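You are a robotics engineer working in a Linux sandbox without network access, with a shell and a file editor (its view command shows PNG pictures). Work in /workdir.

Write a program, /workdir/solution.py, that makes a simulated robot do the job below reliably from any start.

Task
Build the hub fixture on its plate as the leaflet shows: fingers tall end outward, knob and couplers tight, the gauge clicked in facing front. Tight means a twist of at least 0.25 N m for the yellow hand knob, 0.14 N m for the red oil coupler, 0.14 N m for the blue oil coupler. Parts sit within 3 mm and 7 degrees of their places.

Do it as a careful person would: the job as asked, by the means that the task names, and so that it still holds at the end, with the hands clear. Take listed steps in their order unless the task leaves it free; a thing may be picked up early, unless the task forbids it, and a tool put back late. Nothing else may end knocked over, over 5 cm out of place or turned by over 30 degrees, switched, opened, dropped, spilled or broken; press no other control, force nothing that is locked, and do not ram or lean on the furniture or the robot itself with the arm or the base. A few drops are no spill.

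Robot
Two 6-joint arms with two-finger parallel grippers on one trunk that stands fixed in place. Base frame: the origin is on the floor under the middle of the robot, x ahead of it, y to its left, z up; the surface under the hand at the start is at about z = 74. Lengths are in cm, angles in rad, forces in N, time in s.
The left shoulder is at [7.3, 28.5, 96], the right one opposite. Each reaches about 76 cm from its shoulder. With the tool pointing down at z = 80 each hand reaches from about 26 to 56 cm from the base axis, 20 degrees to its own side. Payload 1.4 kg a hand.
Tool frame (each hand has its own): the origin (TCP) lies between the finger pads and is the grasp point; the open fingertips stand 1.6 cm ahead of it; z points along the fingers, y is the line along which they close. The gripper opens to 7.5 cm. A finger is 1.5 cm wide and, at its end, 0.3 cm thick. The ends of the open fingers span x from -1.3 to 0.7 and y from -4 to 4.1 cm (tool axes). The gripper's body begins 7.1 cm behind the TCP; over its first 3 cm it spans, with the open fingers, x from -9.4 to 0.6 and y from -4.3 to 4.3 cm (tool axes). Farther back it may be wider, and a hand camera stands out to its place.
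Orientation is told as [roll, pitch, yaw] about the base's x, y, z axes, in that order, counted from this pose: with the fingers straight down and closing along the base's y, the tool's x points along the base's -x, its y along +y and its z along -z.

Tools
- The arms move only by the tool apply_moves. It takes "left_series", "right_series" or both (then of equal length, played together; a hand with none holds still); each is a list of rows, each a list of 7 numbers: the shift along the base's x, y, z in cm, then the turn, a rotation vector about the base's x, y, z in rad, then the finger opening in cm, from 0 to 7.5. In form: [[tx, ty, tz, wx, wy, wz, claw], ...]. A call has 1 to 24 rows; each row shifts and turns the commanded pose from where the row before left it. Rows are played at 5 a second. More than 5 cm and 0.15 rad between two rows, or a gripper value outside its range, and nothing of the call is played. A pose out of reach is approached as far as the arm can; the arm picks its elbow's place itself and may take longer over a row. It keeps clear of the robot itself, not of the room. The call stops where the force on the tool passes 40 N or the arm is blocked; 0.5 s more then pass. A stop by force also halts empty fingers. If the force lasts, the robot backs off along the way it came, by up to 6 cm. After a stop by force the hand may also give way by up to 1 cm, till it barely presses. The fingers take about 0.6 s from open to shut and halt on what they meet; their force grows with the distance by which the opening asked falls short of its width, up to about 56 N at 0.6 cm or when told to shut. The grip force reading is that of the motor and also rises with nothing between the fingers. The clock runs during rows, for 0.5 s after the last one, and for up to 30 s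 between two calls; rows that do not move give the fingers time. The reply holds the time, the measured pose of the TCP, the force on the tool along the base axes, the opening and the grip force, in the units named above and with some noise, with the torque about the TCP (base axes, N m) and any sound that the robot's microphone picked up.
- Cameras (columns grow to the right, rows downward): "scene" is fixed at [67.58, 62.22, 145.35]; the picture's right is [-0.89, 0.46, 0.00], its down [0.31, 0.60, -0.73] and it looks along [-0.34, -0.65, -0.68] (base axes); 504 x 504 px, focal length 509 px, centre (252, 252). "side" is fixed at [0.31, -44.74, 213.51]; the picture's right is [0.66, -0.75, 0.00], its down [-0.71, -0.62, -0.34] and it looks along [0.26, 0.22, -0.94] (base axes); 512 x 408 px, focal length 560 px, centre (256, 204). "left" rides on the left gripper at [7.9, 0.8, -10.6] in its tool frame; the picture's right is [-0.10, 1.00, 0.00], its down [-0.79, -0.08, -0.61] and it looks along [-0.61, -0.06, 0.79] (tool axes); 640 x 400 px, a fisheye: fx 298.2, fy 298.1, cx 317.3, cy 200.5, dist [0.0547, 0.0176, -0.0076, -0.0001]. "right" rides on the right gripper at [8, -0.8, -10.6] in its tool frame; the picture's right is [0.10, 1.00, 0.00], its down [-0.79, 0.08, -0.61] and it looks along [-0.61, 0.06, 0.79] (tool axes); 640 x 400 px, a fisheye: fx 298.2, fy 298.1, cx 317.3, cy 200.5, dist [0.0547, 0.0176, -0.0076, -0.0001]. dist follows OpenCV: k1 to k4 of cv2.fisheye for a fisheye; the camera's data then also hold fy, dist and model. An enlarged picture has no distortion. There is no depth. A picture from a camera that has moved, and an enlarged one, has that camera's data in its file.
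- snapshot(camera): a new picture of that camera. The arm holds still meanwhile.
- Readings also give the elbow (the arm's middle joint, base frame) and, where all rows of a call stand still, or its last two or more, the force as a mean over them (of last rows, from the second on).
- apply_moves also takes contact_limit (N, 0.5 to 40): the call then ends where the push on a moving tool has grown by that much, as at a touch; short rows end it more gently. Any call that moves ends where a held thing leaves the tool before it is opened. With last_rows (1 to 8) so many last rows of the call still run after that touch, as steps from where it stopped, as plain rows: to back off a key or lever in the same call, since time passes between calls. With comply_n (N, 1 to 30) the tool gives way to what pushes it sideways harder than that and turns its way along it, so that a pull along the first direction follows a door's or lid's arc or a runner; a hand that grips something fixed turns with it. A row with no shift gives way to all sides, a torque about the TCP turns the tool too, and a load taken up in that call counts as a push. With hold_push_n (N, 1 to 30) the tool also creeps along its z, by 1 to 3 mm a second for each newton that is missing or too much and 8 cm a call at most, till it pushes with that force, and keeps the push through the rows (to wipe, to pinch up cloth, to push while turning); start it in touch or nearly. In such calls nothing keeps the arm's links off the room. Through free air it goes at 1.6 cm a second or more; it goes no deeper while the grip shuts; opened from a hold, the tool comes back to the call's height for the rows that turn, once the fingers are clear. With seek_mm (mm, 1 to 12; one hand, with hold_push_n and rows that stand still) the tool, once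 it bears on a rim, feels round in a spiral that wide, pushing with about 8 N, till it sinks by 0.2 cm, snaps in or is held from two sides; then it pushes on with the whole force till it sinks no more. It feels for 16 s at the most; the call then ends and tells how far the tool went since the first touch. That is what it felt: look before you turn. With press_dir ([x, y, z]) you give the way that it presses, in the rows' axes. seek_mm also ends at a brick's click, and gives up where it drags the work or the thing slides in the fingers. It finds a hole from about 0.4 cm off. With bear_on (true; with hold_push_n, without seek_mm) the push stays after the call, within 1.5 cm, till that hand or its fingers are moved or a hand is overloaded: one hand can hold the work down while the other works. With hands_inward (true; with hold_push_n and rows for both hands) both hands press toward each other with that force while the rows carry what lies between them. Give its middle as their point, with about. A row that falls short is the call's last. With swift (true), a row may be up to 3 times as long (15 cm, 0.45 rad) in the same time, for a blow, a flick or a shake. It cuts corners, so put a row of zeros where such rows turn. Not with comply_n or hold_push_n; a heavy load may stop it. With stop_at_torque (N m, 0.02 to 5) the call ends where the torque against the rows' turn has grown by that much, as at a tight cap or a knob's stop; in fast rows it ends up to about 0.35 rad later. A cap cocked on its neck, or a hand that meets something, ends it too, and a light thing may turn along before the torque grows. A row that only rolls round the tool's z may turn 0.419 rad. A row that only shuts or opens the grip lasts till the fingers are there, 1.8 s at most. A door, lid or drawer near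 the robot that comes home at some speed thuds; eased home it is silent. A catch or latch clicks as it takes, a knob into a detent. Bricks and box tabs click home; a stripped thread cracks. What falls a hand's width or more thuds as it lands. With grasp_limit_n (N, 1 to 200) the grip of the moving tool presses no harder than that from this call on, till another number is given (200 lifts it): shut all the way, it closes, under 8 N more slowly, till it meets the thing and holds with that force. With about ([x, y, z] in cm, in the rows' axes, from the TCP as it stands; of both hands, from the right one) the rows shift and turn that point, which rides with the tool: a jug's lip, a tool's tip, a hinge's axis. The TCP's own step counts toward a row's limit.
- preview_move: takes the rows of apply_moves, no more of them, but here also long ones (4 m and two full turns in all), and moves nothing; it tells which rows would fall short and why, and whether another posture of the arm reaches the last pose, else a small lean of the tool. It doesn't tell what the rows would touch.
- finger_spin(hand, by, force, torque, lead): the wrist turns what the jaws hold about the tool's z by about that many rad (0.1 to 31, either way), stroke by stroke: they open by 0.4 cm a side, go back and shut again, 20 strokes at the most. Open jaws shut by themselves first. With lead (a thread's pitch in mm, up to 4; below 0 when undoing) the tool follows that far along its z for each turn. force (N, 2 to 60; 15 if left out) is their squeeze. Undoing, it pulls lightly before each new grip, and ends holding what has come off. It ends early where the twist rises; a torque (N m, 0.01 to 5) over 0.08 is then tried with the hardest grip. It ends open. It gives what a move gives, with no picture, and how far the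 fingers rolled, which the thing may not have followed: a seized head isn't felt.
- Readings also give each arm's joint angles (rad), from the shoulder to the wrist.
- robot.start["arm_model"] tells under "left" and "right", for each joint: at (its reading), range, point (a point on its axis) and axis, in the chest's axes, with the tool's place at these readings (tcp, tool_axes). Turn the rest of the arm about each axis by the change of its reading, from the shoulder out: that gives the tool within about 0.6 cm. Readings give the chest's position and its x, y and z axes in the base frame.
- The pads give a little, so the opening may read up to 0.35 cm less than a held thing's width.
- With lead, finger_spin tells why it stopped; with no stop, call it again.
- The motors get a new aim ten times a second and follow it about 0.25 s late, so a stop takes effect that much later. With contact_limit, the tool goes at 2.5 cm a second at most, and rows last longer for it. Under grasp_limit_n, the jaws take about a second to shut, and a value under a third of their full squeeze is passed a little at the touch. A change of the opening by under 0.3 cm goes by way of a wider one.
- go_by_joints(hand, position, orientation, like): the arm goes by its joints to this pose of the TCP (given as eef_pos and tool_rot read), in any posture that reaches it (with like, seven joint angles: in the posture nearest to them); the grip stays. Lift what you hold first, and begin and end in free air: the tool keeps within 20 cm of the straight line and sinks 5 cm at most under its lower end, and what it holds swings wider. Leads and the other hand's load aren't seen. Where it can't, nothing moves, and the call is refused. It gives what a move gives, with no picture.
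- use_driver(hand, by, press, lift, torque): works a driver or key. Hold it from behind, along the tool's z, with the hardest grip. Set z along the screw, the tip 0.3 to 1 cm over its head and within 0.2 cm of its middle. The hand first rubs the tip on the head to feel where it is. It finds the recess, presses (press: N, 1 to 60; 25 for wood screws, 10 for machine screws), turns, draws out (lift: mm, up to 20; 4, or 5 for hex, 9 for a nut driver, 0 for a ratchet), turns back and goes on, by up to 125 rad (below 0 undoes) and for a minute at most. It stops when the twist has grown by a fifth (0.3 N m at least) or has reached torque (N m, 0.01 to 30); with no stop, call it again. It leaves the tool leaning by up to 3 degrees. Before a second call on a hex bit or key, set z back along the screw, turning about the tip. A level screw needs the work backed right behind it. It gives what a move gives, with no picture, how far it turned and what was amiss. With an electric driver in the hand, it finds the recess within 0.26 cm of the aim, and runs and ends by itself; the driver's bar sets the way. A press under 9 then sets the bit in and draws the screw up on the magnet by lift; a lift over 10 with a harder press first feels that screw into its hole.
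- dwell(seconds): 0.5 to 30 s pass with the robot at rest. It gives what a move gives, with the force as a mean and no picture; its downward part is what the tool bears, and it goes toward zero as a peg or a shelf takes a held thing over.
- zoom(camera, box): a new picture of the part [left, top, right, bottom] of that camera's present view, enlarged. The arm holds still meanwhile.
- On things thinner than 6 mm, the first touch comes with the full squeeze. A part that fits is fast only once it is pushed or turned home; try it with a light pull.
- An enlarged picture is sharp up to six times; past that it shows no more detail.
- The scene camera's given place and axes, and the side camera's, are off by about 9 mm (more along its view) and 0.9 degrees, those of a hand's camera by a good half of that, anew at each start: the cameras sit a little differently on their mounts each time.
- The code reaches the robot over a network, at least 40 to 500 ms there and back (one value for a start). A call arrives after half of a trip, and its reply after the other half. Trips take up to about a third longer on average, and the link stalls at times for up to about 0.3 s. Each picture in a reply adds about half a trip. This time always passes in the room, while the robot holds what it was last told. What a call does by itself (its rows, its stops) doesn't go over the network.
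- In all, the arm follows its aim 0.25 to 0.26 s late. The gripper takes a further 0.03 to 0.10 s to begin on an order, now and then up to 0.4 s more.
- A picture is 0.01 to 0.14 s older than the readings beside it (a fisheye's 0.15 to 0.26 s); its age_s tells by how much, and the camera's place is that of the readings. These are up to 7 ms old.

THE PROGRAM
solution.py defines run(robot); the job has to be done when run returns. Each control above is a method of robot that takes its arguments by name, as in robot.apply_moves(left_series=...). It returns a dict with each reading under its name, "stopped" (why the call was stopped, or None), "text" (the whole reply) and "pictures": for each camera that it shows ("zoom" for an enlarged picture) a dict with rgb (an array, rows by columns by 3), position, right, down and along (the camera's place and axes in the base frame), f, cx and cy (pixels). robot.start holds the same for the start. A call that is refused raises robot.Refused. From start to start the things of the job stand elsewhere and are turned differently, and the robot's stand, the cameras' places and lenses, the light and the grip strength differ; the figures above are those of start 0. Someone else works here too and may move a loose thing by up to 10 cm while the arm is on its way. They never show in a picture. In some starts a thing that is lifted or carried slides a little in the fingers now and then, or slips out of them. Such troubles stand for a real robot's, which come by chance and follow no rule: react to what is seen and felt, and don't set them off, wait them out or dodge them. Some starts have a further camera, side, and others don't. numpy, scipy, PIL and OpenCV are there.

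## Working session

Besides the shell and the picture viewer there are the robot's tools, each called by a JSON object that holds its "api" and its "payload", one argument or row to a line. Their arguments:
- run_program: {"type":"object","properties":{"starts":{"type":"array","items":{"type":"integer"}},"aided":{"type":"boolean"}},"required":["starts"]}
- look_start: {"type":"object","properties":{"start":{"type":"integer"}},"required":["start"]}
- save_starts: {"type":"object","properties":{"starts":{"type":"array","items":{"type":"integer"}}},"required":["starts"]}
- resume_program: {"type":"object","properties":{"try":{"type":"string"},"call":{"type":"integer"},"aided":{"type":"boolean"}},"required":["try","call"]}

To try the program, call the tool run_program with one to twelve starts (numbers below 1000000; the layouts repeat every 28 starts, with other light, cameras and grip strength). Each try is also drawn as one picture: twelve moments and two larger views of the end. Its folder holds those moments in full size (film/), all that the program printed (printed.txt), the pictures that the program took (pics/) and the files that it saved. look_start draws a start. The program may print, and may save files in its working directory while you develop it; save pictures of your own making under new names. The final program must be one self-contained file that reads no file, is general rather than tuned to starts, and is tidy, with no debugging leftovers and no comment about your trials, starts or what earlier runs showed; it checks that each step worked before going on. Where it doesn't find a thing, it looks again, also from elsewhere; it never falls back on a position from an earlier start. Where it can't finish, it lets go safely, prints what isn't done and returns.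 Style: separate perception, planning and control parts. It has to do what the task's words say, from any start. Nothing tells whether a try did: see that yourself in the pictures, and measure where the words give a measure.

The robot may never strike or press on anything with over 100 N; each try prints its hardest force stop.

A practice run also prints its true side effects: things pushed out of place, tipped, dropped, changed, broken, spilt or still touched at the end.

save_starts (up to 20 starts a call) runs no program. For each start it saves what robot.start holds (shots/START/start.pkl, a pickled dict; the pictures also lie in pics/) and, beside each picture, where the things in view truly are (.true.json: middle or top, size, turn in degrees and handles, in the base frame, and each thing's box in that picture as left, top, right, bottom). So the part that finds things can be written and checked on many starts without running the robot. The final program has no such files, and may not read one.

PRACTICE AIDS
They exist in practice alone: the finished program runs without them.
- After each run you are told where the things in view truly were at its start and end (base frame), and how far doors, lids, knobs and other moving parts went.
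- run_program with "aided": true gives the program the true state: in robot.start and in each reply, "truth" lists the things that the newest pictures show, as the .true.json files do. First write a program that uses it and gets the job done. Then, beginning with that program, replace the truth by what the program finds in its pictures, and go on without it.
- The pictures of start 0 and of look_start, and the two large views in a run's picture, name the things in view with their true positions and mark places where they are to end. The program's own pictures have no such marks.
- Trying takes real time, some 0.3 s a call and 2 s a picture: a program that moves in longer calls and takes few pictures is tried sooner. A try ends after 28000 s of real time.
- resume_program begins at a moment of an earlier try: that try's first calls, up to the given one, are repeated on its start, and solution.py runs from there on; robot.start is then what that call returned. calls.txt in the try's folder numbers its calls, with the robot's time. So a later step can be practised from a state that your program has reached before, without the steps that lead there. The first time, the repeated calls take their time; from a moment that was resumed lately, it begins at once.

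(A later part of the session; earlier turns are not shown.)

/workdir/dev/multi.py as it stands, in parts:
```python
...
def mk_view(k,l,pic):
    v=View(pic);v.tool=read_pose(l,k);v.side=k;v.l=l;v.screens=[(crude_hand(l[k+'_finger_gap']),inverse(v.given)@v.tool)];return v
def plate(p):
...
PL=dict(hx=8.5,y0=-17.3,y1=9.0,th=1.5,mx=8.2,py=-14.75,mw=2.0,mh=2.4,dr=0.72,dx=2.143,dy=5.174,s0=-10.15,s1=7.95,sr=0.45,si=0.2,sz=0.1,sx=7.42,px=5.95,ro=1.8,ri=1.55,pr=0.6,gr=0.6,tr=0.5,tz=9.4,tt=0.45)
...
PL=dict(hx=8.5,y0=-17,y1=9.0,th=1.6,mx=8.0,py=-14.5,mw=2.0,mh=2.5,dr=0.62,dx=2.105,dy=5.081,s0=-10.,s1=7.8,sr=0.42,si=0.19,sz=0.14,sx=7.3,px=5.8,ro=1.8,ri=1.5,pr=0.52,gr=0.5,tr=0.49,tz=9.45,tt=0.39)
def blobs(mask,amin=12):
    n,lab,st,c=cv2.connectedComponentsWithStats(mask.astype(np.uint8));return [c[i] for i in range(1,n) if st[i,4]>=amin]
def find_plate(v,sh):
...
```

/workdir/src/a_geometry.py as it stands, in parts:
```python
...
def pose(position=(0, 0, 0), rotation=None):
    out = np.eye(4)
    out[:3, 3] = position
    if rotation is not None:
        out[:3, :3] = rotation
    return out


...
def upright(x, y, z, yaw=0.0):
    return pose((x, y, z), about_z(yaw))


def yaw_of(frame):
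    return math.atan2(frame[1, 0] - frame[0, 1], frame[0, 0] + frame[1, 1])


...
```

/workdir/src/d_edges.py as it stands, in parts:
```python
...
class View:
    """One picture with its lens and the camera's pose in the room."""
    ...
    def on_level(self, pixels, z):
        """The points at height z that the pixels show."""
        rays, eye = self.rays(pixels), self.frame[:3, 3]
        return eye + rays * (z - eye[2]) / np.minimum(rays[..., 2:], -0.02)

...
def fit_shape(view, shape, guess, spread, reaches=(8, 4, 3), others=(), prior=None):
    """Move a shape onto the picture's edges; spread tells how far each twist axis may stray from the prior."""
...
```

View /workdir/w/a.png

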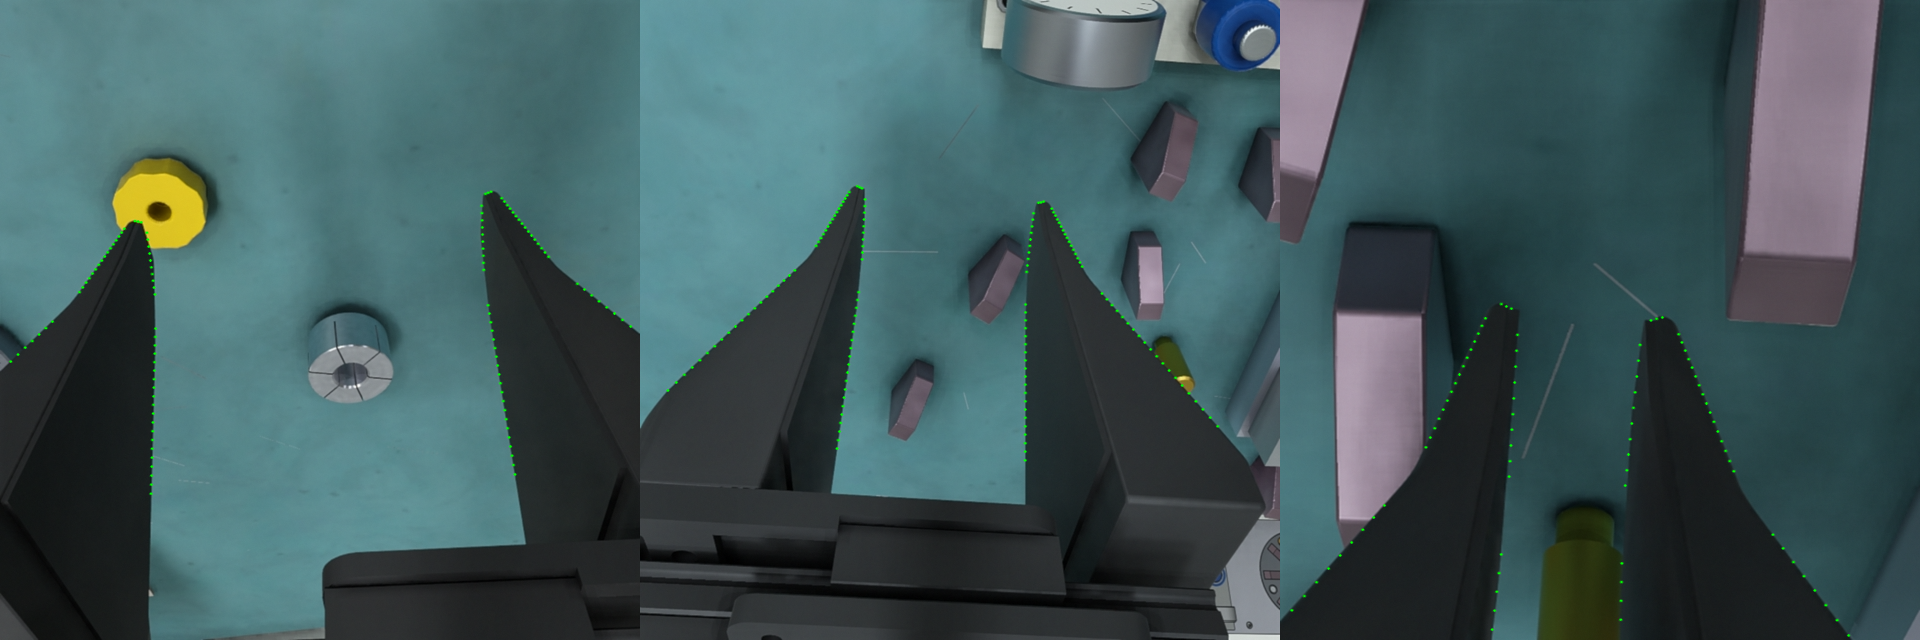

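```bash
cd /workdir; cat > w/t.py <<'E'
exec(open('dev/multi.py').read())
sh=plate(PL);out={}
for i in range(28):
    s=pickle.load(open(f'shots/{i}/start.pkl','rb'));best=None;o=[]
    for k in('side','scene'):
        v=View(s['pictures'][k]);r,g,b=np.moveaxis(v.rgb.astype(float)+8,2,0);bf=(0,None)
        for a in blobs(cv2.dilate(((r>1.25*g)&(r>1.2*b)).astype(np.uint8),np.ones((3,3))),6):
            for c in blobs(cv2.dilate(((b>1.3*r)&(b>1.2*g)).astype(np.uint8),np.ones((3,3))),6):
                A,C=v.on_level(np.array([a,c]),78.1);d=C-A
                if not 4.3<np.linalg.norm(d)<7.5 or abs(math.atan2(d[1],d[0]))>0.6: continue
                f=fit_shape(v,sh,upright(*C,math.atan2(d[1],d[0]))@pose((0,14.5,-2.5)),[2,2,.1,.01,.01,.2],(12,8,4,3))
                if f.support>bf[0]: bf=(f.support,f.frame)
        if bf[0]>0.7: o.append([*bf[1][:2,3],yaw_of(bf[1])/DEG])
    for k in ('left','right'):
        f=find_plate(mk_view(k,s,s['pictures'][k]),sh)
        if not o and f.support>0.7: o.append([*f.frame[:2,3],yaw_of(f.frame)/DEG])
    if not o: print(i,'none');continue
    p=np.mean(o,0);out[i]=p;d=lambda a,m:round(np.hypot(p[0]+a[0]-6,p[1]+a[1]-30*m))
    print(i,p.round(1),len(o),'stud L/R',d((0,0),1),d((0,0),-1),'ports R',[d((x,-14.5),-1) for x in(-5.8,0,5.8)],'L',[d((x,-14.5),1) for x in(-5.8,0,5.8)])
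pickle.dump(out,open('w/plates.pkl','wb'))
E
python3 w/t.py
```

```text
0 [ 43.7 -13.1   0.7] 1 stud L/R 57 41 ports R [32, 38, 44] L [66, 69, 72]
1 none
2 [47.1 -6.3 -0. ] 1 stud L/R 55 47 ports R [36, 42, 48] L [62, 65, 69]
3 none
4 [53.2  3.3  0.4] 2 stud L/R 54 58 ports R [46, 51, 56] L [58, 63, 67]
5 [53.5  2.7 -0.1] 2 stud L/R 55 58 ports R [45, 51, 56] L [59, 63, 68]
6 none
7 [46.3 -2.4 -1. ] 1 stud L/R 52 49 ports R [37, 42, 48] L [58, 62, 66]
8 [ 53.2 -10.7  -0.4] 1 stud L/R 62 51 ports R [42, 47, 53] L [69, 73, 77]
9 [58.3 -9.4  0.7] 1 stud L/R 65 56 ports R [47, 53, 58] L [71, 75, 79]
10 none
11 [ 53.7 -15.7  -0.6] 2 stud L/R 66 50 ports R [42, 48, 53] L [73, 77, 80]
12 none
13 [57.2  8.5 -0.4] 2 stud L/R 56 64 ports R [51, 57, 62] L [58, 63, 67]
14 [48.9 -4.7 -0.6] 1 stud L/R 55 50 ports R [39, 44, 50] L [62, 65, 69]
15 [ 54.2 -16.4  -0.8] 2 stud L/R 67 50 ports R [42, 48, 54] L [74, 78, 81]
16 none
17 [ 42.6 -15.4  -0.2] 2 stud L/R 58 39 ports R [31, 37, 42] L [67, 70, 73]
18 [47.9 -3.   0.4] 1 stud L/R 53 50 ports R [38, 44, 49] L [60, 63, 67]
19 [57.7 -1.7 -0.4] 2 stud L/R 61 59 ports R [48, 53, 59] L [65, 69, 74]
20 [ 53.  -16.9  -0.2] 1 stud L/R 66 49 ports R [41, 47, 53] L [74, 77, 81]
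21 none
22 [ 43.  -20.7   0.2] 1 stud L/R 63 38 ports R [32, 37, 43] L [72, 75, 78]
23 none
24 [51.4 -4.5  0.2] 1 stud L/R 57 52 ports R [41, 47, 52] L [63, 67, 71]
25 [53.  -6.6  0.2] 2 stud L/R 60 52 ports R [42, 48, 54] L [66, 69, 73]
26 [ 53.7 -20.6  -0.1] 1 stud L/R 70 49 ports R [42, 48, 54] L [77, 81, 84]
27 [52.9 -5.7 -0. ] 1 stud L/R 59 53 ports R [42, 48, 54] L [65, 69, 73]
```

```bash
cd /workdir; ls; ls src dev w runs; wc -l src/* dev/* w/*.py
```

```text
dev
pics
runs
shots
solution.py
src
start0
w
dev:
base.py
e1.py
e2.py
e3.py
e4.py
lib.py
multi.py

runs:
003_start0
004_start0
005_start0
005_start12
005_start2
005_start4
006_start0
006_start2
007_start0

src:
a_geometry.py
d_edges.py

w:
a.png
b.png
ba0.py
cal.pkl
fing.py
kin.py
lay.png
m_scene0.png
m_scene1.png
m_scene2.png
mont.py
plate.json
plates.pkl
plot.py
stat.py
stat2.py
t.py
tile.py
  195 src/a_geometry.py
  139 src/d_edges.py
   54 dev/base.py
   33 dev/e1.py
   29 dev/e2.py
   19 dev/e3.py
   15 dev/e4.py
   18 dev/lib.py
   74 dev/multi.py
   25 w/ba0.py
   49 w/fing.py
   53 w/kin.py
   12 w/mont.py
   14 w/plot.py
   20 w/stat.py
   11 w/stat2.py
   20 w/t.py
   12 w/tile.py
  792 total
```

```bash
cd /workdir; cat src/a_geometry.py src/d_edges.py
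```

```text
import itertools
import math

import cv2
import numpy as np
from scipy import ndimage
from scipy.spatial import ConvexHull
from scipy.spatial.transform import Rotation

# =============================================================================
# Geometry (lengths in cm, angles in rad, poses as 4 x 4 matrices)
# =============================================================================

UP = np.array([0.0, 0.0, 1.0])
DEG = math.pi / 180


def pose(position=(0, 0, 0), rotation=None):
    out = np.eye(4)
    out[:3, 3] = position
    if rotation is not None:
        out[:3, :3] = rotation
    return out


def inverse(frame):
    return pose(-frame[:3, :3].T @ frame[:3, 3], frame[:3, :3].T)


def carry(frame, points):
    return np.asarray(points, float) @ frame[:3, :3].T + frame[:3, 3]


def turn(vector):
    return cv2.Rodrigues(np.asarray(vector, float).reshape(3, 1))[0]


def turn_vector(rotation):
    return Rotation.from_matrix(rotation).as_rotvec()


def about_x(angle):
    return turn((angle, 0, 0))


def about_y(angle):
    return turn((0, angle, 0))


def about_z(angle):
    return turn((0, 0, angle))


def upright(x, y, z, yaw=0.0):
    return pose((x, y, z), about_z(yaw))


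def yaw_of(frame):
    return math.atan2(frame[1, 0] - frame[0, 1], frame[0, 0] + frame[1, 1])


def lean_of(frame):
    return math.acos(np.clip(frame[2, 2], -1, 1))


def wrap(angle, period=2 * math.pi):
    return (angle + period / 2) % period - period / 2


def unit(vector):
    return vector / np.maximum(np.linalg.norm(vector, axis=-1, keepdims=True), 1e-12)


def twist(step):
    return pose(step[:3], turn(step[3:]))


def twist_of(frame):
    return np.r_[frame[:3, 3], turn_vector(frame[:3, :3])]


def blend(first, second, share):
    swing = turn_vector(second[:3, :3] @ first[:3, :3].T)
    return pose(first[:3, 3] + share * (second[:3, 3] - first[:3, 3]),
                turn(share * swing) @ first[:3, :3])


def shifted(frame, offset):
    return pose(frame[:3, 3] + offset, frame[:3, :3])


class Solid:
    """A convex body, given by its corners."""

    def __init__(self, corners):
        self.corners = np.asarray(corners, float)
        planes = np.unique(ConvexHull(self.corners).equations.round(5), axis=0)
        self.normals, self.offsets = planes[:, :3], planes[:, 3]

    def distance(self, points):
        """A lower bound of the distance of each point, negative inside."""
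        return (points @ self.normals.T + self.offsets).max(axis=-1)

    def hides(self, eye, points, margin):
        """Which points lie behind the body, grown by the margin, as seen from the eye."""
        height = self.normals @ eye + self.offsets - margin
        slope = (points - eye) @ self.normals.T
        with np.errstate(divide="ignore", invalid="ignore"):
            share = -height / slope
        enter = np.where(slope < 0, share, 0).max(axis=1)
        leave = np.where(slope >= 0, share, 1).min(axis=1)
        return np.maximum(enter, 0) < np.minimum(leave, 1)


class Shape:
    """The visible edges of a thing and the convex bodies that it is made of."""

    def __init__(self, spacing):
        self.spacing = spacing
        self.points, self.tangents = np.zeros((0, 3)), np.zeros((0, 3))
        self.walls, self.solids = [], []

    def count(self, length):
        return max(2, round(length / self.spacing))

    def line(self, start, end):
        start, end = np.asarray(start, float), np.asarray(end, float)
        count = self.count(np.linalg.norm(end - start))
        shares = (np.arange(count)[:, None] + 1) / (count + 1)
        self.points = np.vstack([self.points, start + shares * (end - start)])
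        self.tangents = np.vstack([self.tangents, np.tile(unit(end - start), (count, 1))])
        return self

    def loop(self, corners):
        for start, end in zip(corners, np.roll(corners, 1, axis=0)):
            self.line(start, end)
        return self

    def ring(self, radius, z, x=0.0, y=0.0):
        angles = np.linspace(0, 2 * math.pi, max(14, self.count(6.3 * radius)), endpoint=False)
        cos, sin = np.cos(angles), np.sin(angles)
        self.points = np.vstack([self.points, np.c_[x + radius * cos, y + radius * sin, z + 0 * cos]])
        self.tangents = np.vstack([self.tangents, np.c_[-sin, cos, 0 * cos]])
        return self

    def prism(self, first, second):
        first, second = np.asarray(first, float), np.asarray(second, float)
        self.loop(first).loop(second)
        for start, end in zip(first, second):
            self.line(start, end)
        self.solids.append(Solid(np.vstack([first, second])))
        return self

    def box(self, x0, x1, y0, y1, z0, z1):
        outline = [(x0, y0), (x1, y0), (x1, y1), (x0, y1)]
        return self.prism([(x, y, z0) for x, y in outline], [(x, y, z1) for x, y in outline])

    def barrel(self, radius, z0, z1, x=0.0, y=0.0, bevel=(0.0, 0.0)):
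        """A round body along z whose two ends may be bevelled; its rims are added with ring."""
        low, high = z0 + bevel[0], z1 - bevel[1]
        self.walls.append((x, y, radius, low, high, self.count(high - low)))
        levels = [(radius - bevel[0], z0), (radius, low), (radius, high), (radius - bevel[1], z1)]
        angles = np.linspace(0, 2 * math.pi, 24, endpoint=False)
        self.solids.append(Solid([(x + r * math.cos(a), y + r * math.sin(a), z)
                                  for r, z in levels for a in angles]))
        return self

    def edges(self, eye):
        """Points and directions of the edges and outlines, and which of them the eye sees."""
        points, tangents = [self.points], [self.tangents]
        for x, y, radius, low, high, count in self.walls:
            towards = math.atan2(eye[1] - y, eye[0] - x)
            spread = math.acos(min(1.0, radius / max(math.hypot(eye[0] - x, eye[1] - y), 1e-6)))
            heights = low + (high - low) * (np.arange(count) + 1) / (count + 1)
            for angle in (towards - spread, towards + spread):
                points.append(np.c_[np.full(count, x + radius * math.cos(angle)),
                                    np.full(count, y + radius * math.sin(angle)), heights])
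                tangents.append(np.tile(UP, (count, 1)))
        points, tangents = np.vstack(points), np.vstack(tangents)
        return points, tangents, ~self.hides(eye, points, -0.012)

    def hides(self, eye, points, margin):
        hidden = np.zeros(len(points), bool)
        for solid in self.solids:
            hidden |= solid.hides(eye, points, margin)
        return hidden

    def distance(self, points):
        return np.min([solid.distance(points) for solid in self.solids], axis=0)

    @property
    def corners(self):
        return np.vstack([solid.corners for solid in self.solids])


# =============================================================================
# Perception: pictures and the fitting of shapes to their edges
# =============================================================================

class View:
    """One picture with its lens and the camera's pose in the room."""

    def __init__(self, picture, frame=None):
        self.rgb = np.ascontiguousarray(picture["rgb"])
        self.height, self.width = self.rgb.shape[:2]
        self.focal = np.array([picture["f"], picture.get("fy", picture["f"])])
        self.centre = np.array([picture["cx"], picture["cy"]]) - 0.5
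        self.distortion = picture.get("dist")
        self.given = pose(picture["position"], Rotation.from_matrix(np.column_stack(
            [picture["right"], picture["down"], picture["along"]])).as_matrix())
        self.frame = self.given if frame is None else frame
        self.screens = []
        tone = np.log(self.rgb.astype(np.float32) + 24)
        self.tone = cv2.GaussianBlur(tone, (0, 0), 0.8)

    def _bend(self, angle):
        k, square = self.distortion, angle * angle
        return angle * (1 + square * (k[0] + square * (k[1] + square * (k[2] + square * k[3]))))

    def pixels(self, points):
        """Where points given in the camera's own frame appear."""
        flat = points[..., :2]
        if self.distortion is None:
            return flat / np.maximum(points[..., 2:], 1e-3) * self.focal + self.centre
        radius = np.maximum(np.linalg.norm(flat, axis=-1, keepdims=True), 1e-9)
        angle = np.minimum(np.arctan2(radius, points[..., 2:]), 1.4)
        return flat / radius * self._bend(angle) * self.focal + self.centre

    def project(self, points):
        return self.pixels(carry(inverse(self.frame), points))

    def rays(self, pixels):
        flat = (np.asarray(pixels, float) - self.centre) / self.focal
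        if self.distortion is None:
            local = unit(np.concatenate([flat, np.ones_like(flat[..., :1])], axis=-1))
        else:
            radius = np.maximum(np.linalg.norm(flat, axis=-1, keepdims=True), 1e-9)
            angles = np.linspace(0, 1.4, 300)
            angle = np.interp(radius, self._bend(angles), angles)
            local = np.concatenate([flat / radius * np.sin(angle), np.cos(angle)], axis=-1)
        return local @ self.frame[:3, :3].T

    def on_level(self, pixels, z):
        """The points at height z that the pixels show."""
        rays, eye = self.rays(pixels), self.frame[:3, 3]
        return eye + rays * (z - eye[2]) / np.minimum(rays[..., 2:], -0.02)

    def inside(self, pixels, border=3):
        within = ((pixels >= border) & (pixels < np.array([self.width, self.height]) - border)).all(axis=-1)
        if self.distortion is not None:
            within &= np.linalg.norm((pixels - self.centre) / self.focal, axis=-1) < 1.15
        return within

    def screened(self, points, others=(), margin=0.12):
        """Which points (camera frame) lie behind the hand or behind the other things."""
        hidden = np.zeros(len(points), bool)
        to_camera = inverse(self.frame)
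        for shape, frame in self.screens + [(shape, to_camera @ frame) for shape, frame in others]:
            back = inverse(frame)
            hidden |= shape.hides(back[:3, 3], carry(back, points), margin)
        return hidden

    def sample(self, image, pixels):
        pixels = pixels.astype(np.float32)
        return cv2.remap(image, pixels[..., 0], pixels[..., 1], cv2.INTER_LINEAR,
                         borderMode=cv2.BORDER_REPLICATE)

    def crossings(self, pixels, normals, reach, keep=4):
        """Offsets and strengths of the clearest edges that cross each normal."""
        steps = np.arange(-reach - 2, reach + 3.0)
        sideways = normals[:, ::-1] * (1, -1)
        line = pixels[:, None] + steps[None, :, None] * normals[:, None]
        profile = sum(self.sample(self.tone, line + side * sideways[:, None]) for side in (-2, -1, 0, 1, 2)) / 5
        change = np.linalg.norm(profile[:, 2:] - profile[:, :-2], axis=2)
        before, middle, after = change[:, :-2], change[:, 1:-1], change[:, 2:]
        peak = (middle >= before) & (middle > after) & (middle > 0.035)
        offsets = steps[2:-2] + 0.5 * (before - after) / np.minimum(before + after - 2 * middle, -1e-6)
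        strengths = np.where(peak, middle, 0)
        best = np.argsort(-strengths, axis=1)[:, :keep]
        return np.take_along_axis(offsets, best, 1), np.take_along_axis(strengths, best, 1)


def seen_edges(view, shape, local, others=()):
    """The visible edge points of a shape that has the pose local in the camera's frame."""
    points, tangents, seen = shape.edges(inverse(local)[:3, 3])
    placed = carry(local, points)
    pixels = view.pixels(placed)
    along = view.pixels(carry(local, points + 0.01 * tangents)) - pixels
    seen &= view.inside(pixels) & (placed[:, 2] > 1)
    seen[seen] = ~view.screened(placed[seen], others)
    return points[seen], pixels[seen], unit(along[seen])[:, ::-1] * (1, -1), seen


def edge_slopes(view, local, points, normals):
    """Pixels of the points, and how they move along the normals with a twist of the shape."""
    pixels = view.pixels(carry(local, points))
    placed = carry(local, points)
    slide = np.stack([((view.pixels(placed + 0.01 * axis) - pixels) * normals).sum(axis=1) / 0.01
                      for axis in local[:3, :3].T], axis=1)
    return pixels, np.hstack([slide, np.cross(points, slide)])


class Fit:
    """A fitted pose in the room, the share of edges that bear it out, and its information matrix."""

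    def __init__(self, frame, support=0.0, count=0, information=None):
        self.frame, self.support, self.count, self.information = frame, support, count, information


def fit_shape(view, shape, guess, spread, reaches=(8, 4, 3), others=(), prior=None):
    """Move a shape onto the picture's edges; spread tells how far each twist axis may stray from the prior."""
    local = inverse(view.frame) @ guess
    anchor = inverse(view.frame) @ (guess if prior is None else prior)
    stiffness = np.diag(np.asarray(spread, float) ** -2) if np.ndim(spread) == 1 else spread
    for reach in reaches:
        points, origin, normals, _ = seen_edges(view, shape, local, others)
        if len(points) < 8:
            return Fit(guess)
        offsets, strengths = view.crossings(origin, normals, reach)
        clarity = strengths / (strengths + 0.12)
        for width in (0.6 * reach, 0.45 * reach, 0.3 * reach, 0.3 * reach):
            width = max(width, 0.7)
            pixels, slopes = edge_slopes(view, local, points, normals)
            misses = offsets - ((pixels - origin) * normals).sum(axis=1)[:, None]
            votes = clarity * np.exp(-0.5 * (misses / width) ** 2)
            best = votes.argmax(axis=1)[:, None]
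            miss, vote = np.take_along_axis(misses, best, 1)[:, 0], np.take_along_axis(votes, best, 1)[:, 0]
            weights = vote / (2.0 * width) ** 2
            information = slopes.T @ (slopes * weights[:, None])
            pull = slopes.T @ (weights * miss) - stiffness @ twist_of(inverse(anchor) @ local)
            local = local @ twist(np.linalg.solve(information + stiffness, pull))
    return Fit(view.frame @ local, float(np.mean((np.abs(miss) < 1.2) & (vote > 0))), len(points), information)
```

```bash
cd /workdir; cat dev/base.py dev/lib.py dev/multi.py
```

```text
import numpy as np, cv2, pickle, time
from scipy.spatial.transform import Rotation as Rot
R0=np.diag([-1.,1.,-1.])
def rv(v): return Rot.from_rotvec(v).as_matrix()
def logR(R): return Rot.from_matrix(R).as_rotvec()
def read_R(rpy): return Rot.from_euler('xyz',rpy).as_matrix()@R0
def ori(yaw,pitch=0,roll=0): return rv([0,0,yaw])@rv([0,pitch,0])@rv([roll,0,0])@R0
class Hand:
    def __init__(s,robot,side):
        s.r=robot;s.side=side;s.last=robot.start
        s.p=np.array(robot.start[side+'_eef_pos'],float);s.R=read_R(robot.start[side+'_tool_rot']);s.claw=7.5
    def go(s,p,R=None,claw=None,step=4.0,rest=0,**kw):
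        R=s.R if R is None else R
        if claw is not None: s.claw=claw
        d=np.array(p,float)-s.p;w=logR(R@s.R.T)
        n=int(max(1,np.ceil(np.linalg.norm(d)/step),np.ceil(np.linalg.norm(w)/0.14)))
        rows=[[*(d/n),*(w/n),s.claw]]*n+[[0]*6+[s.claw]]*rest
        while rows:
            s.last=s.r.apply_moves(**{s.side+'_series':[list(map(float,x)) for x in rows[:24]]},**kw);rows=rows[24:]
        s.p=np.array(p,float);s.R=R
        return s.last
    def show(s,tag=''):
        l=s.last;k=s.side
        print(tag,'cmd',s.p.round(2),'err',(np.array(l[k+'_eef_pos'])-s.p).round(2),np.degrees(logR(read_R(l[k+'_tool_rot'])@s.R.T)).round(1),'F',l[k+'_ft_force'],'gap',l[k+'_finger_gap'],l[k+'_finger_force'],l['stopped'])
def fish(c,P):
    d=np.array(P,float)-c['position'];x,y,z=d@c['right'],d@c['down'],d@c['along']
    r=np.hypot(x,y);th=np.arctan2(r,z);k=c['dist'];td=th*(1+k[0]*th**2+k[1]*th**4+k[2]*th**6+k[3]*th**8)
    return c['cx']+c['f']*td*x/r,c['cy']+c['fy']*td*y/r
LIM=np.array([[-2.58309,3.01942],[-1.53589,2.05949],[0.03491,3.05433],[-1.53589,1.53589],[0.03491,3.10669],[-2.05949,2.05949]])
def Rx(a): c,s=np.cos(a),np.sin(a);return np.array([[1,0,0],[0,c,-s],[0,s,c]])
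def Ry(a): c,s=np.cos(a),np.sin(a);return np.array([[c,0,s],[0,1,0],[-s,0,c]])
def Rz(a): c,s=np.cos(a),np.sin(a);return np.array([[c,-s,0],[s,c,0],[0,0,1]])
WT=np.array([4.4,0,16.61]);L4=7.42
def fk(side,q,WT=WT,L4=L4):
    m=1 if side=='right' else -1
    A=Rz(m*q[0]);p=np.array([6,-30*m,96.])+A@[2,0,0]
    A=A@Ry(q[1]);p=p+A@[0,0,26.4]
    A=A@Ry(q[2]);p=p+A@[-6,0,24.5]
    A=A@Ry(q[3]-np.pi);p=p+A@[0,0,-L4]
    R=A@Rx(-m*(q[4]-np.pi/2))@Rz(-m*q[5])@R0
    return p+R@WT,R
def ik(side,p,R):
    m=1 if side=='right' else -1
    w=p-R@WT-[6,-30*m,96];psi=np.arctan2(w[1],w[0])
    a,b,c=Rot.from_matrix(Rz(-psi)@R@R0).as_euler('YXZ')
    r=np.hypot(w[0],w[1])-2+L4*np.sin(a);z=w[2]+L4*np.cos(a)
    l2=np.hypot(24.5,6);k=(r*r+z*z-26.4**2-l2**2)/(2*26.4*l2)
    if abs(k)>1: return None,-1
    e=np.arccos(k);q2=np.arctan2(r,z)-np.arctan2(l2*np.sin(e),26.4+l2*np.cos(e));q3=e+np.arctan2(6,24.5)
    q=np.array([m*psi,q2,q3,a+np.pi-q2-q3,np.pi/2-m*b,-m*c])
    return q,min((q-LIM[:,0]).min(),(LIM[:,1]-q).min(),e-0.2)
def path_ok(side,p0,Ra,p1,Rb,m=0.03):
    w=logR(Rb@Ra.T)
    return all(ik(side,p0+(p1-p0)*t,rv(w*t)@Ra)[1]>m for t in np.linspace(0.1,1,10))
import glob,os,sys,pickle,json,time
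exec(''.join(open(f).read() for f in sorted(glob.glob('/workdir/src/*.py'))))
def load_pic(path):
    p=json.load(open(path+'.json'));p['rgb']=cv2.imread(path+'.png')[...,::-1];return p
def overlay(view,items,scale=1,others=(),img=None):
    im=cv2.resize(view.rgb[...,::-1],None,fx=scale,fy=scale,interpolation=cv2.INTER_CUBIC) if img is None else img
    for k,(shape,frame) in enumerate(items):
        _,px,_,_=seen_edges(view,shape,inverse(view.frame)@frame,others)
        for p in (px+0.5)*scale-0.5: cv2.circle(im,(int(round(p[0]*16)),int(round(p[1]*16))),12,[(0,255,0),(0,0,255),(255,0,255),(0,255,255)][k%4],-1,cv2.LINE_AA,4)
    return im
def tile(ims,out,cols=3,size=None):
    if size: ims=[cv2.resize(a,None,fx=size/max(a.shape[:2]),fy=size/max(a.shape[:2]),interpolation=cv2.INTER_AREA) for a in ims]
    h=max(a.shape[0] for a in ims);w=max(a.shape[1] for a in ims)
    ims=[cv2.copyMakeBorder(a,0,h-a.shape[0],0,w-a.shape[1],0) for a in ims]
    while len(ims)%cols: ims.append(np.zeros_like(ims[0]))
    cv2.imwrite(out,np.vstack([np.hstack(ims[k:k+cols]) for k in range(0,len(ims),cols)]))
def label(im,t): cv2.putText(im,str(t),(4,16),0,0.5,(0,255,255),1);return im
np.set_printoptions(precision=3,suppress=True,linewidth=200)
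# offline multi-view fit of shape parameters
exec(open('/workdir/dev/lib.py').read())
_counts=[None,None]
_orig=Shape.count
def _count(self,length):
    if _counts[1] is not None: return next(_counts[1])
    c=_orig(self,length)
    if _counts[0] is not None: _counts[0].append(c)
    return c
Shape.count=_count
def refine(factory,par,free,obs,reach=3,rounds=3,sig=0.3,verbose=True):
    """obs: list of dict(view,frame,spread,others,prior)"""
    par=dict(par)
    for it in range(rounds):
        _counts[:]=[[],None];sh=factory(par);cs=_counts[0];var=[]
        for k in free:
            _counts[:]=[None,iter(cs)];var.append(factory({**par,k:par[k]+0.01}))
        _counts[:]=[None,None]
        H=np.eye(len(free))/sig**2;g=np.zeros(len(free));sup=[]
        for o in obs:
            v=o['view'];f=fit_shape(v,sh,o['frame'],o['spread'],(reach,3),o.get('others',()),o.get('prior'));o['frame']=f.frame;o['fit']=f;sup.append(f.support)
            if f.count<10: continue
            loc=inverse(v.frame)@f.frame;pts,px,nr,seen=seen_edges(v,sh,loc,o.get('others',()))
            off,st=v.crossings(px,nr,reach);w=max(0.8,0.4*reach);vote=st/(st+0.12)*np.exp(-0.5*(off/w)**2);b=vote.argmax(1)[:,None]
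            miss=np.take_along_axis(off,b,1)[:,0];wt=np.take_along_axis(vote,b,1)[:,0]/(2*w)**2
            _,J=edge_slopes(v,loc,pts,nr);eye=inverse(loc)[:3,3]
            K=np.stack([((v.pixels(carry(loc,s.edges(eye)[0][seen]))-px)*nr).sum(1)/0.01 for s in var],1)
            A=J.T@(J*wt[:,None])+np.diag(np.asarray(o['spread'],float)**-2);B=J.T@(K*wt[:,None])
            H+=K.T@(K*wt[:,None])-B.T@np.linalg.solve(A,B);g+=K.T@(wt*miss)
        d=np.linalg.solve(H,g)
        for k,x in zip(free,d): par[k]+=x
    sd=np.sqrt(np.diag(np.linalg.inv(H)))
    if verbose: print('support',np.round(np.mean(sup),3),' '.join(f'{k}={par[k]:.3f}({s:.3f})' for k,s in zip(free,sd)))
    return par
def crude_hand(gap):
    s=Shape(1);h=gap/2
    for m in (1,-1):
        a=[(x,m*y,1.7) for x in(-0.7,0.7) for y in (h-0.2,h+0.5)];b=[(x,m*y,-0.5) for x in(-1.4,0.8) for y in (h-0.2,h+1)];c=[(x,m*y,-7) for x in(-6,1) for y in (h-0.2,h+3.6)]
        s.solids+=[Solid(a+b),Solid(b+c)]
    s.solids.append(Solid([(x,y,z) for x in (-9.4,1.2) for y in (-h-3.6,h+3.6) for z in (-6.2,-20)]));return s
R0=np.diag([-1.,1,-1])
def read_pose(l,k): return pose(l[k+'_eef_pos'],Rotation.from_euler('xyz',l[k+'_tool_rot']).as_matrix()@R0)
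def mk_view(k,l,pic):
    v=View(pic);v.tool=read_pose(l,k);v.side=k;v.l=l;v.screens=[(crude_hand(l[k+'_finger_gap']),inverse(v.given)@v.tool)];return v
def plate(p):
    s=Shape(0.5)
    s.box(-p['hx'],p['hx'],p['y0'],p['y1'],-p['th'],0).box(-p['mx'],p['mx'],p['py']-p['mw'],p['py']+p['mw'],0,p['mh'])
    for m in (1,-1):
        s.ring(p['dr'],0,m*p['dx'],-m*p['dy'])
        for y in (p['s0'],p['s1']): s.ring(p['sr'],p['sz'],m*p['sx'],y).ring(p['si'],p['sz'],m*p['sx'],y)
    for x in (-p['px'],0):
        for r in ('ro','ri','pr'): s.ring(p[r],p['mh'],x,p['py'])
    s.ring(p['gr'],p['mh'],p['px'],p['py'])
    s.barrel(p['tr'],0,p['tz']).ring(p['tt'],p['tz'])
    return s
PL=dict(hx=8.5,y0=-17.3,y1=9.0,th=1.5,mx=8.2,py=-14.75,mw=2.0,mh=2.4,dr=0.72,dx=2.143,dy=5.174,s0=-10.15,s1=7.95,sr=0.45,si=0.2,sz=0.1,sx=7.42,px=5.95,ro=1.8,ri=1.55,pr=0.6,gr=0.6,tr=0.5,tz=9.4,tt=0.45)
def score(v,sh,fr,reach=2):
    pts,px,nr,_=seen_edges(v,sh,inverse(v.frame)@fr)
    if len(pts)<20: return 0
    off,st=v.crossings(px,nr,reach,1);return (st/(st+0.12)).sum()
PL=dict(hx=8.5,y0=-17,y1=9.0,th=1.6,mx=8.0,py=-14.5,mw=2.0,mh=2.5,dr=0.62,dx=2.105,dy=5.081,s0=-10.,s1=7.8,sr=0.42,si=0.19,sz=0.14,sx=7.3,px=5.8,ro=1.8,ri=1.5,pr=0.52,gr=0.5,tr=0.49,tz=9.45,tt=0.39)
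def blobs(mask,amin=12):
    n,lab,st,c=cv2.connectedComponentsWithStats(mask.astype(np.uint8));return [c[i] for i in range(1,n) if st[i,4]>=amin]
def find_plate(v,sh):
    r,g,b=np.moveaxis(v.rgb.astype(float)+8,2,0);best=Fit(None)
    for a in blobs((r>1.7*g)&(r>1.6*b)):
        for c in blobs((b>1.7*r)&(b>1.25*g)):
            A,C=v.on_level(np.array([a,c]),78.1);d=C-A
            if not 4.3<np.linalg.norm(d)<7.5: continue
            yaw=math.atan2(d[1],d[0])
            if abs(yaw)>0.8: continue
            f=fit_shape(v,sh,upright(*C,yaw)@pose((0,14.5,-2.5)),[2,2,2,.08,.08,.1],(24,16,8,4,3))
            if f.support*f.count>best.support*best.count: best=f
    return best
```

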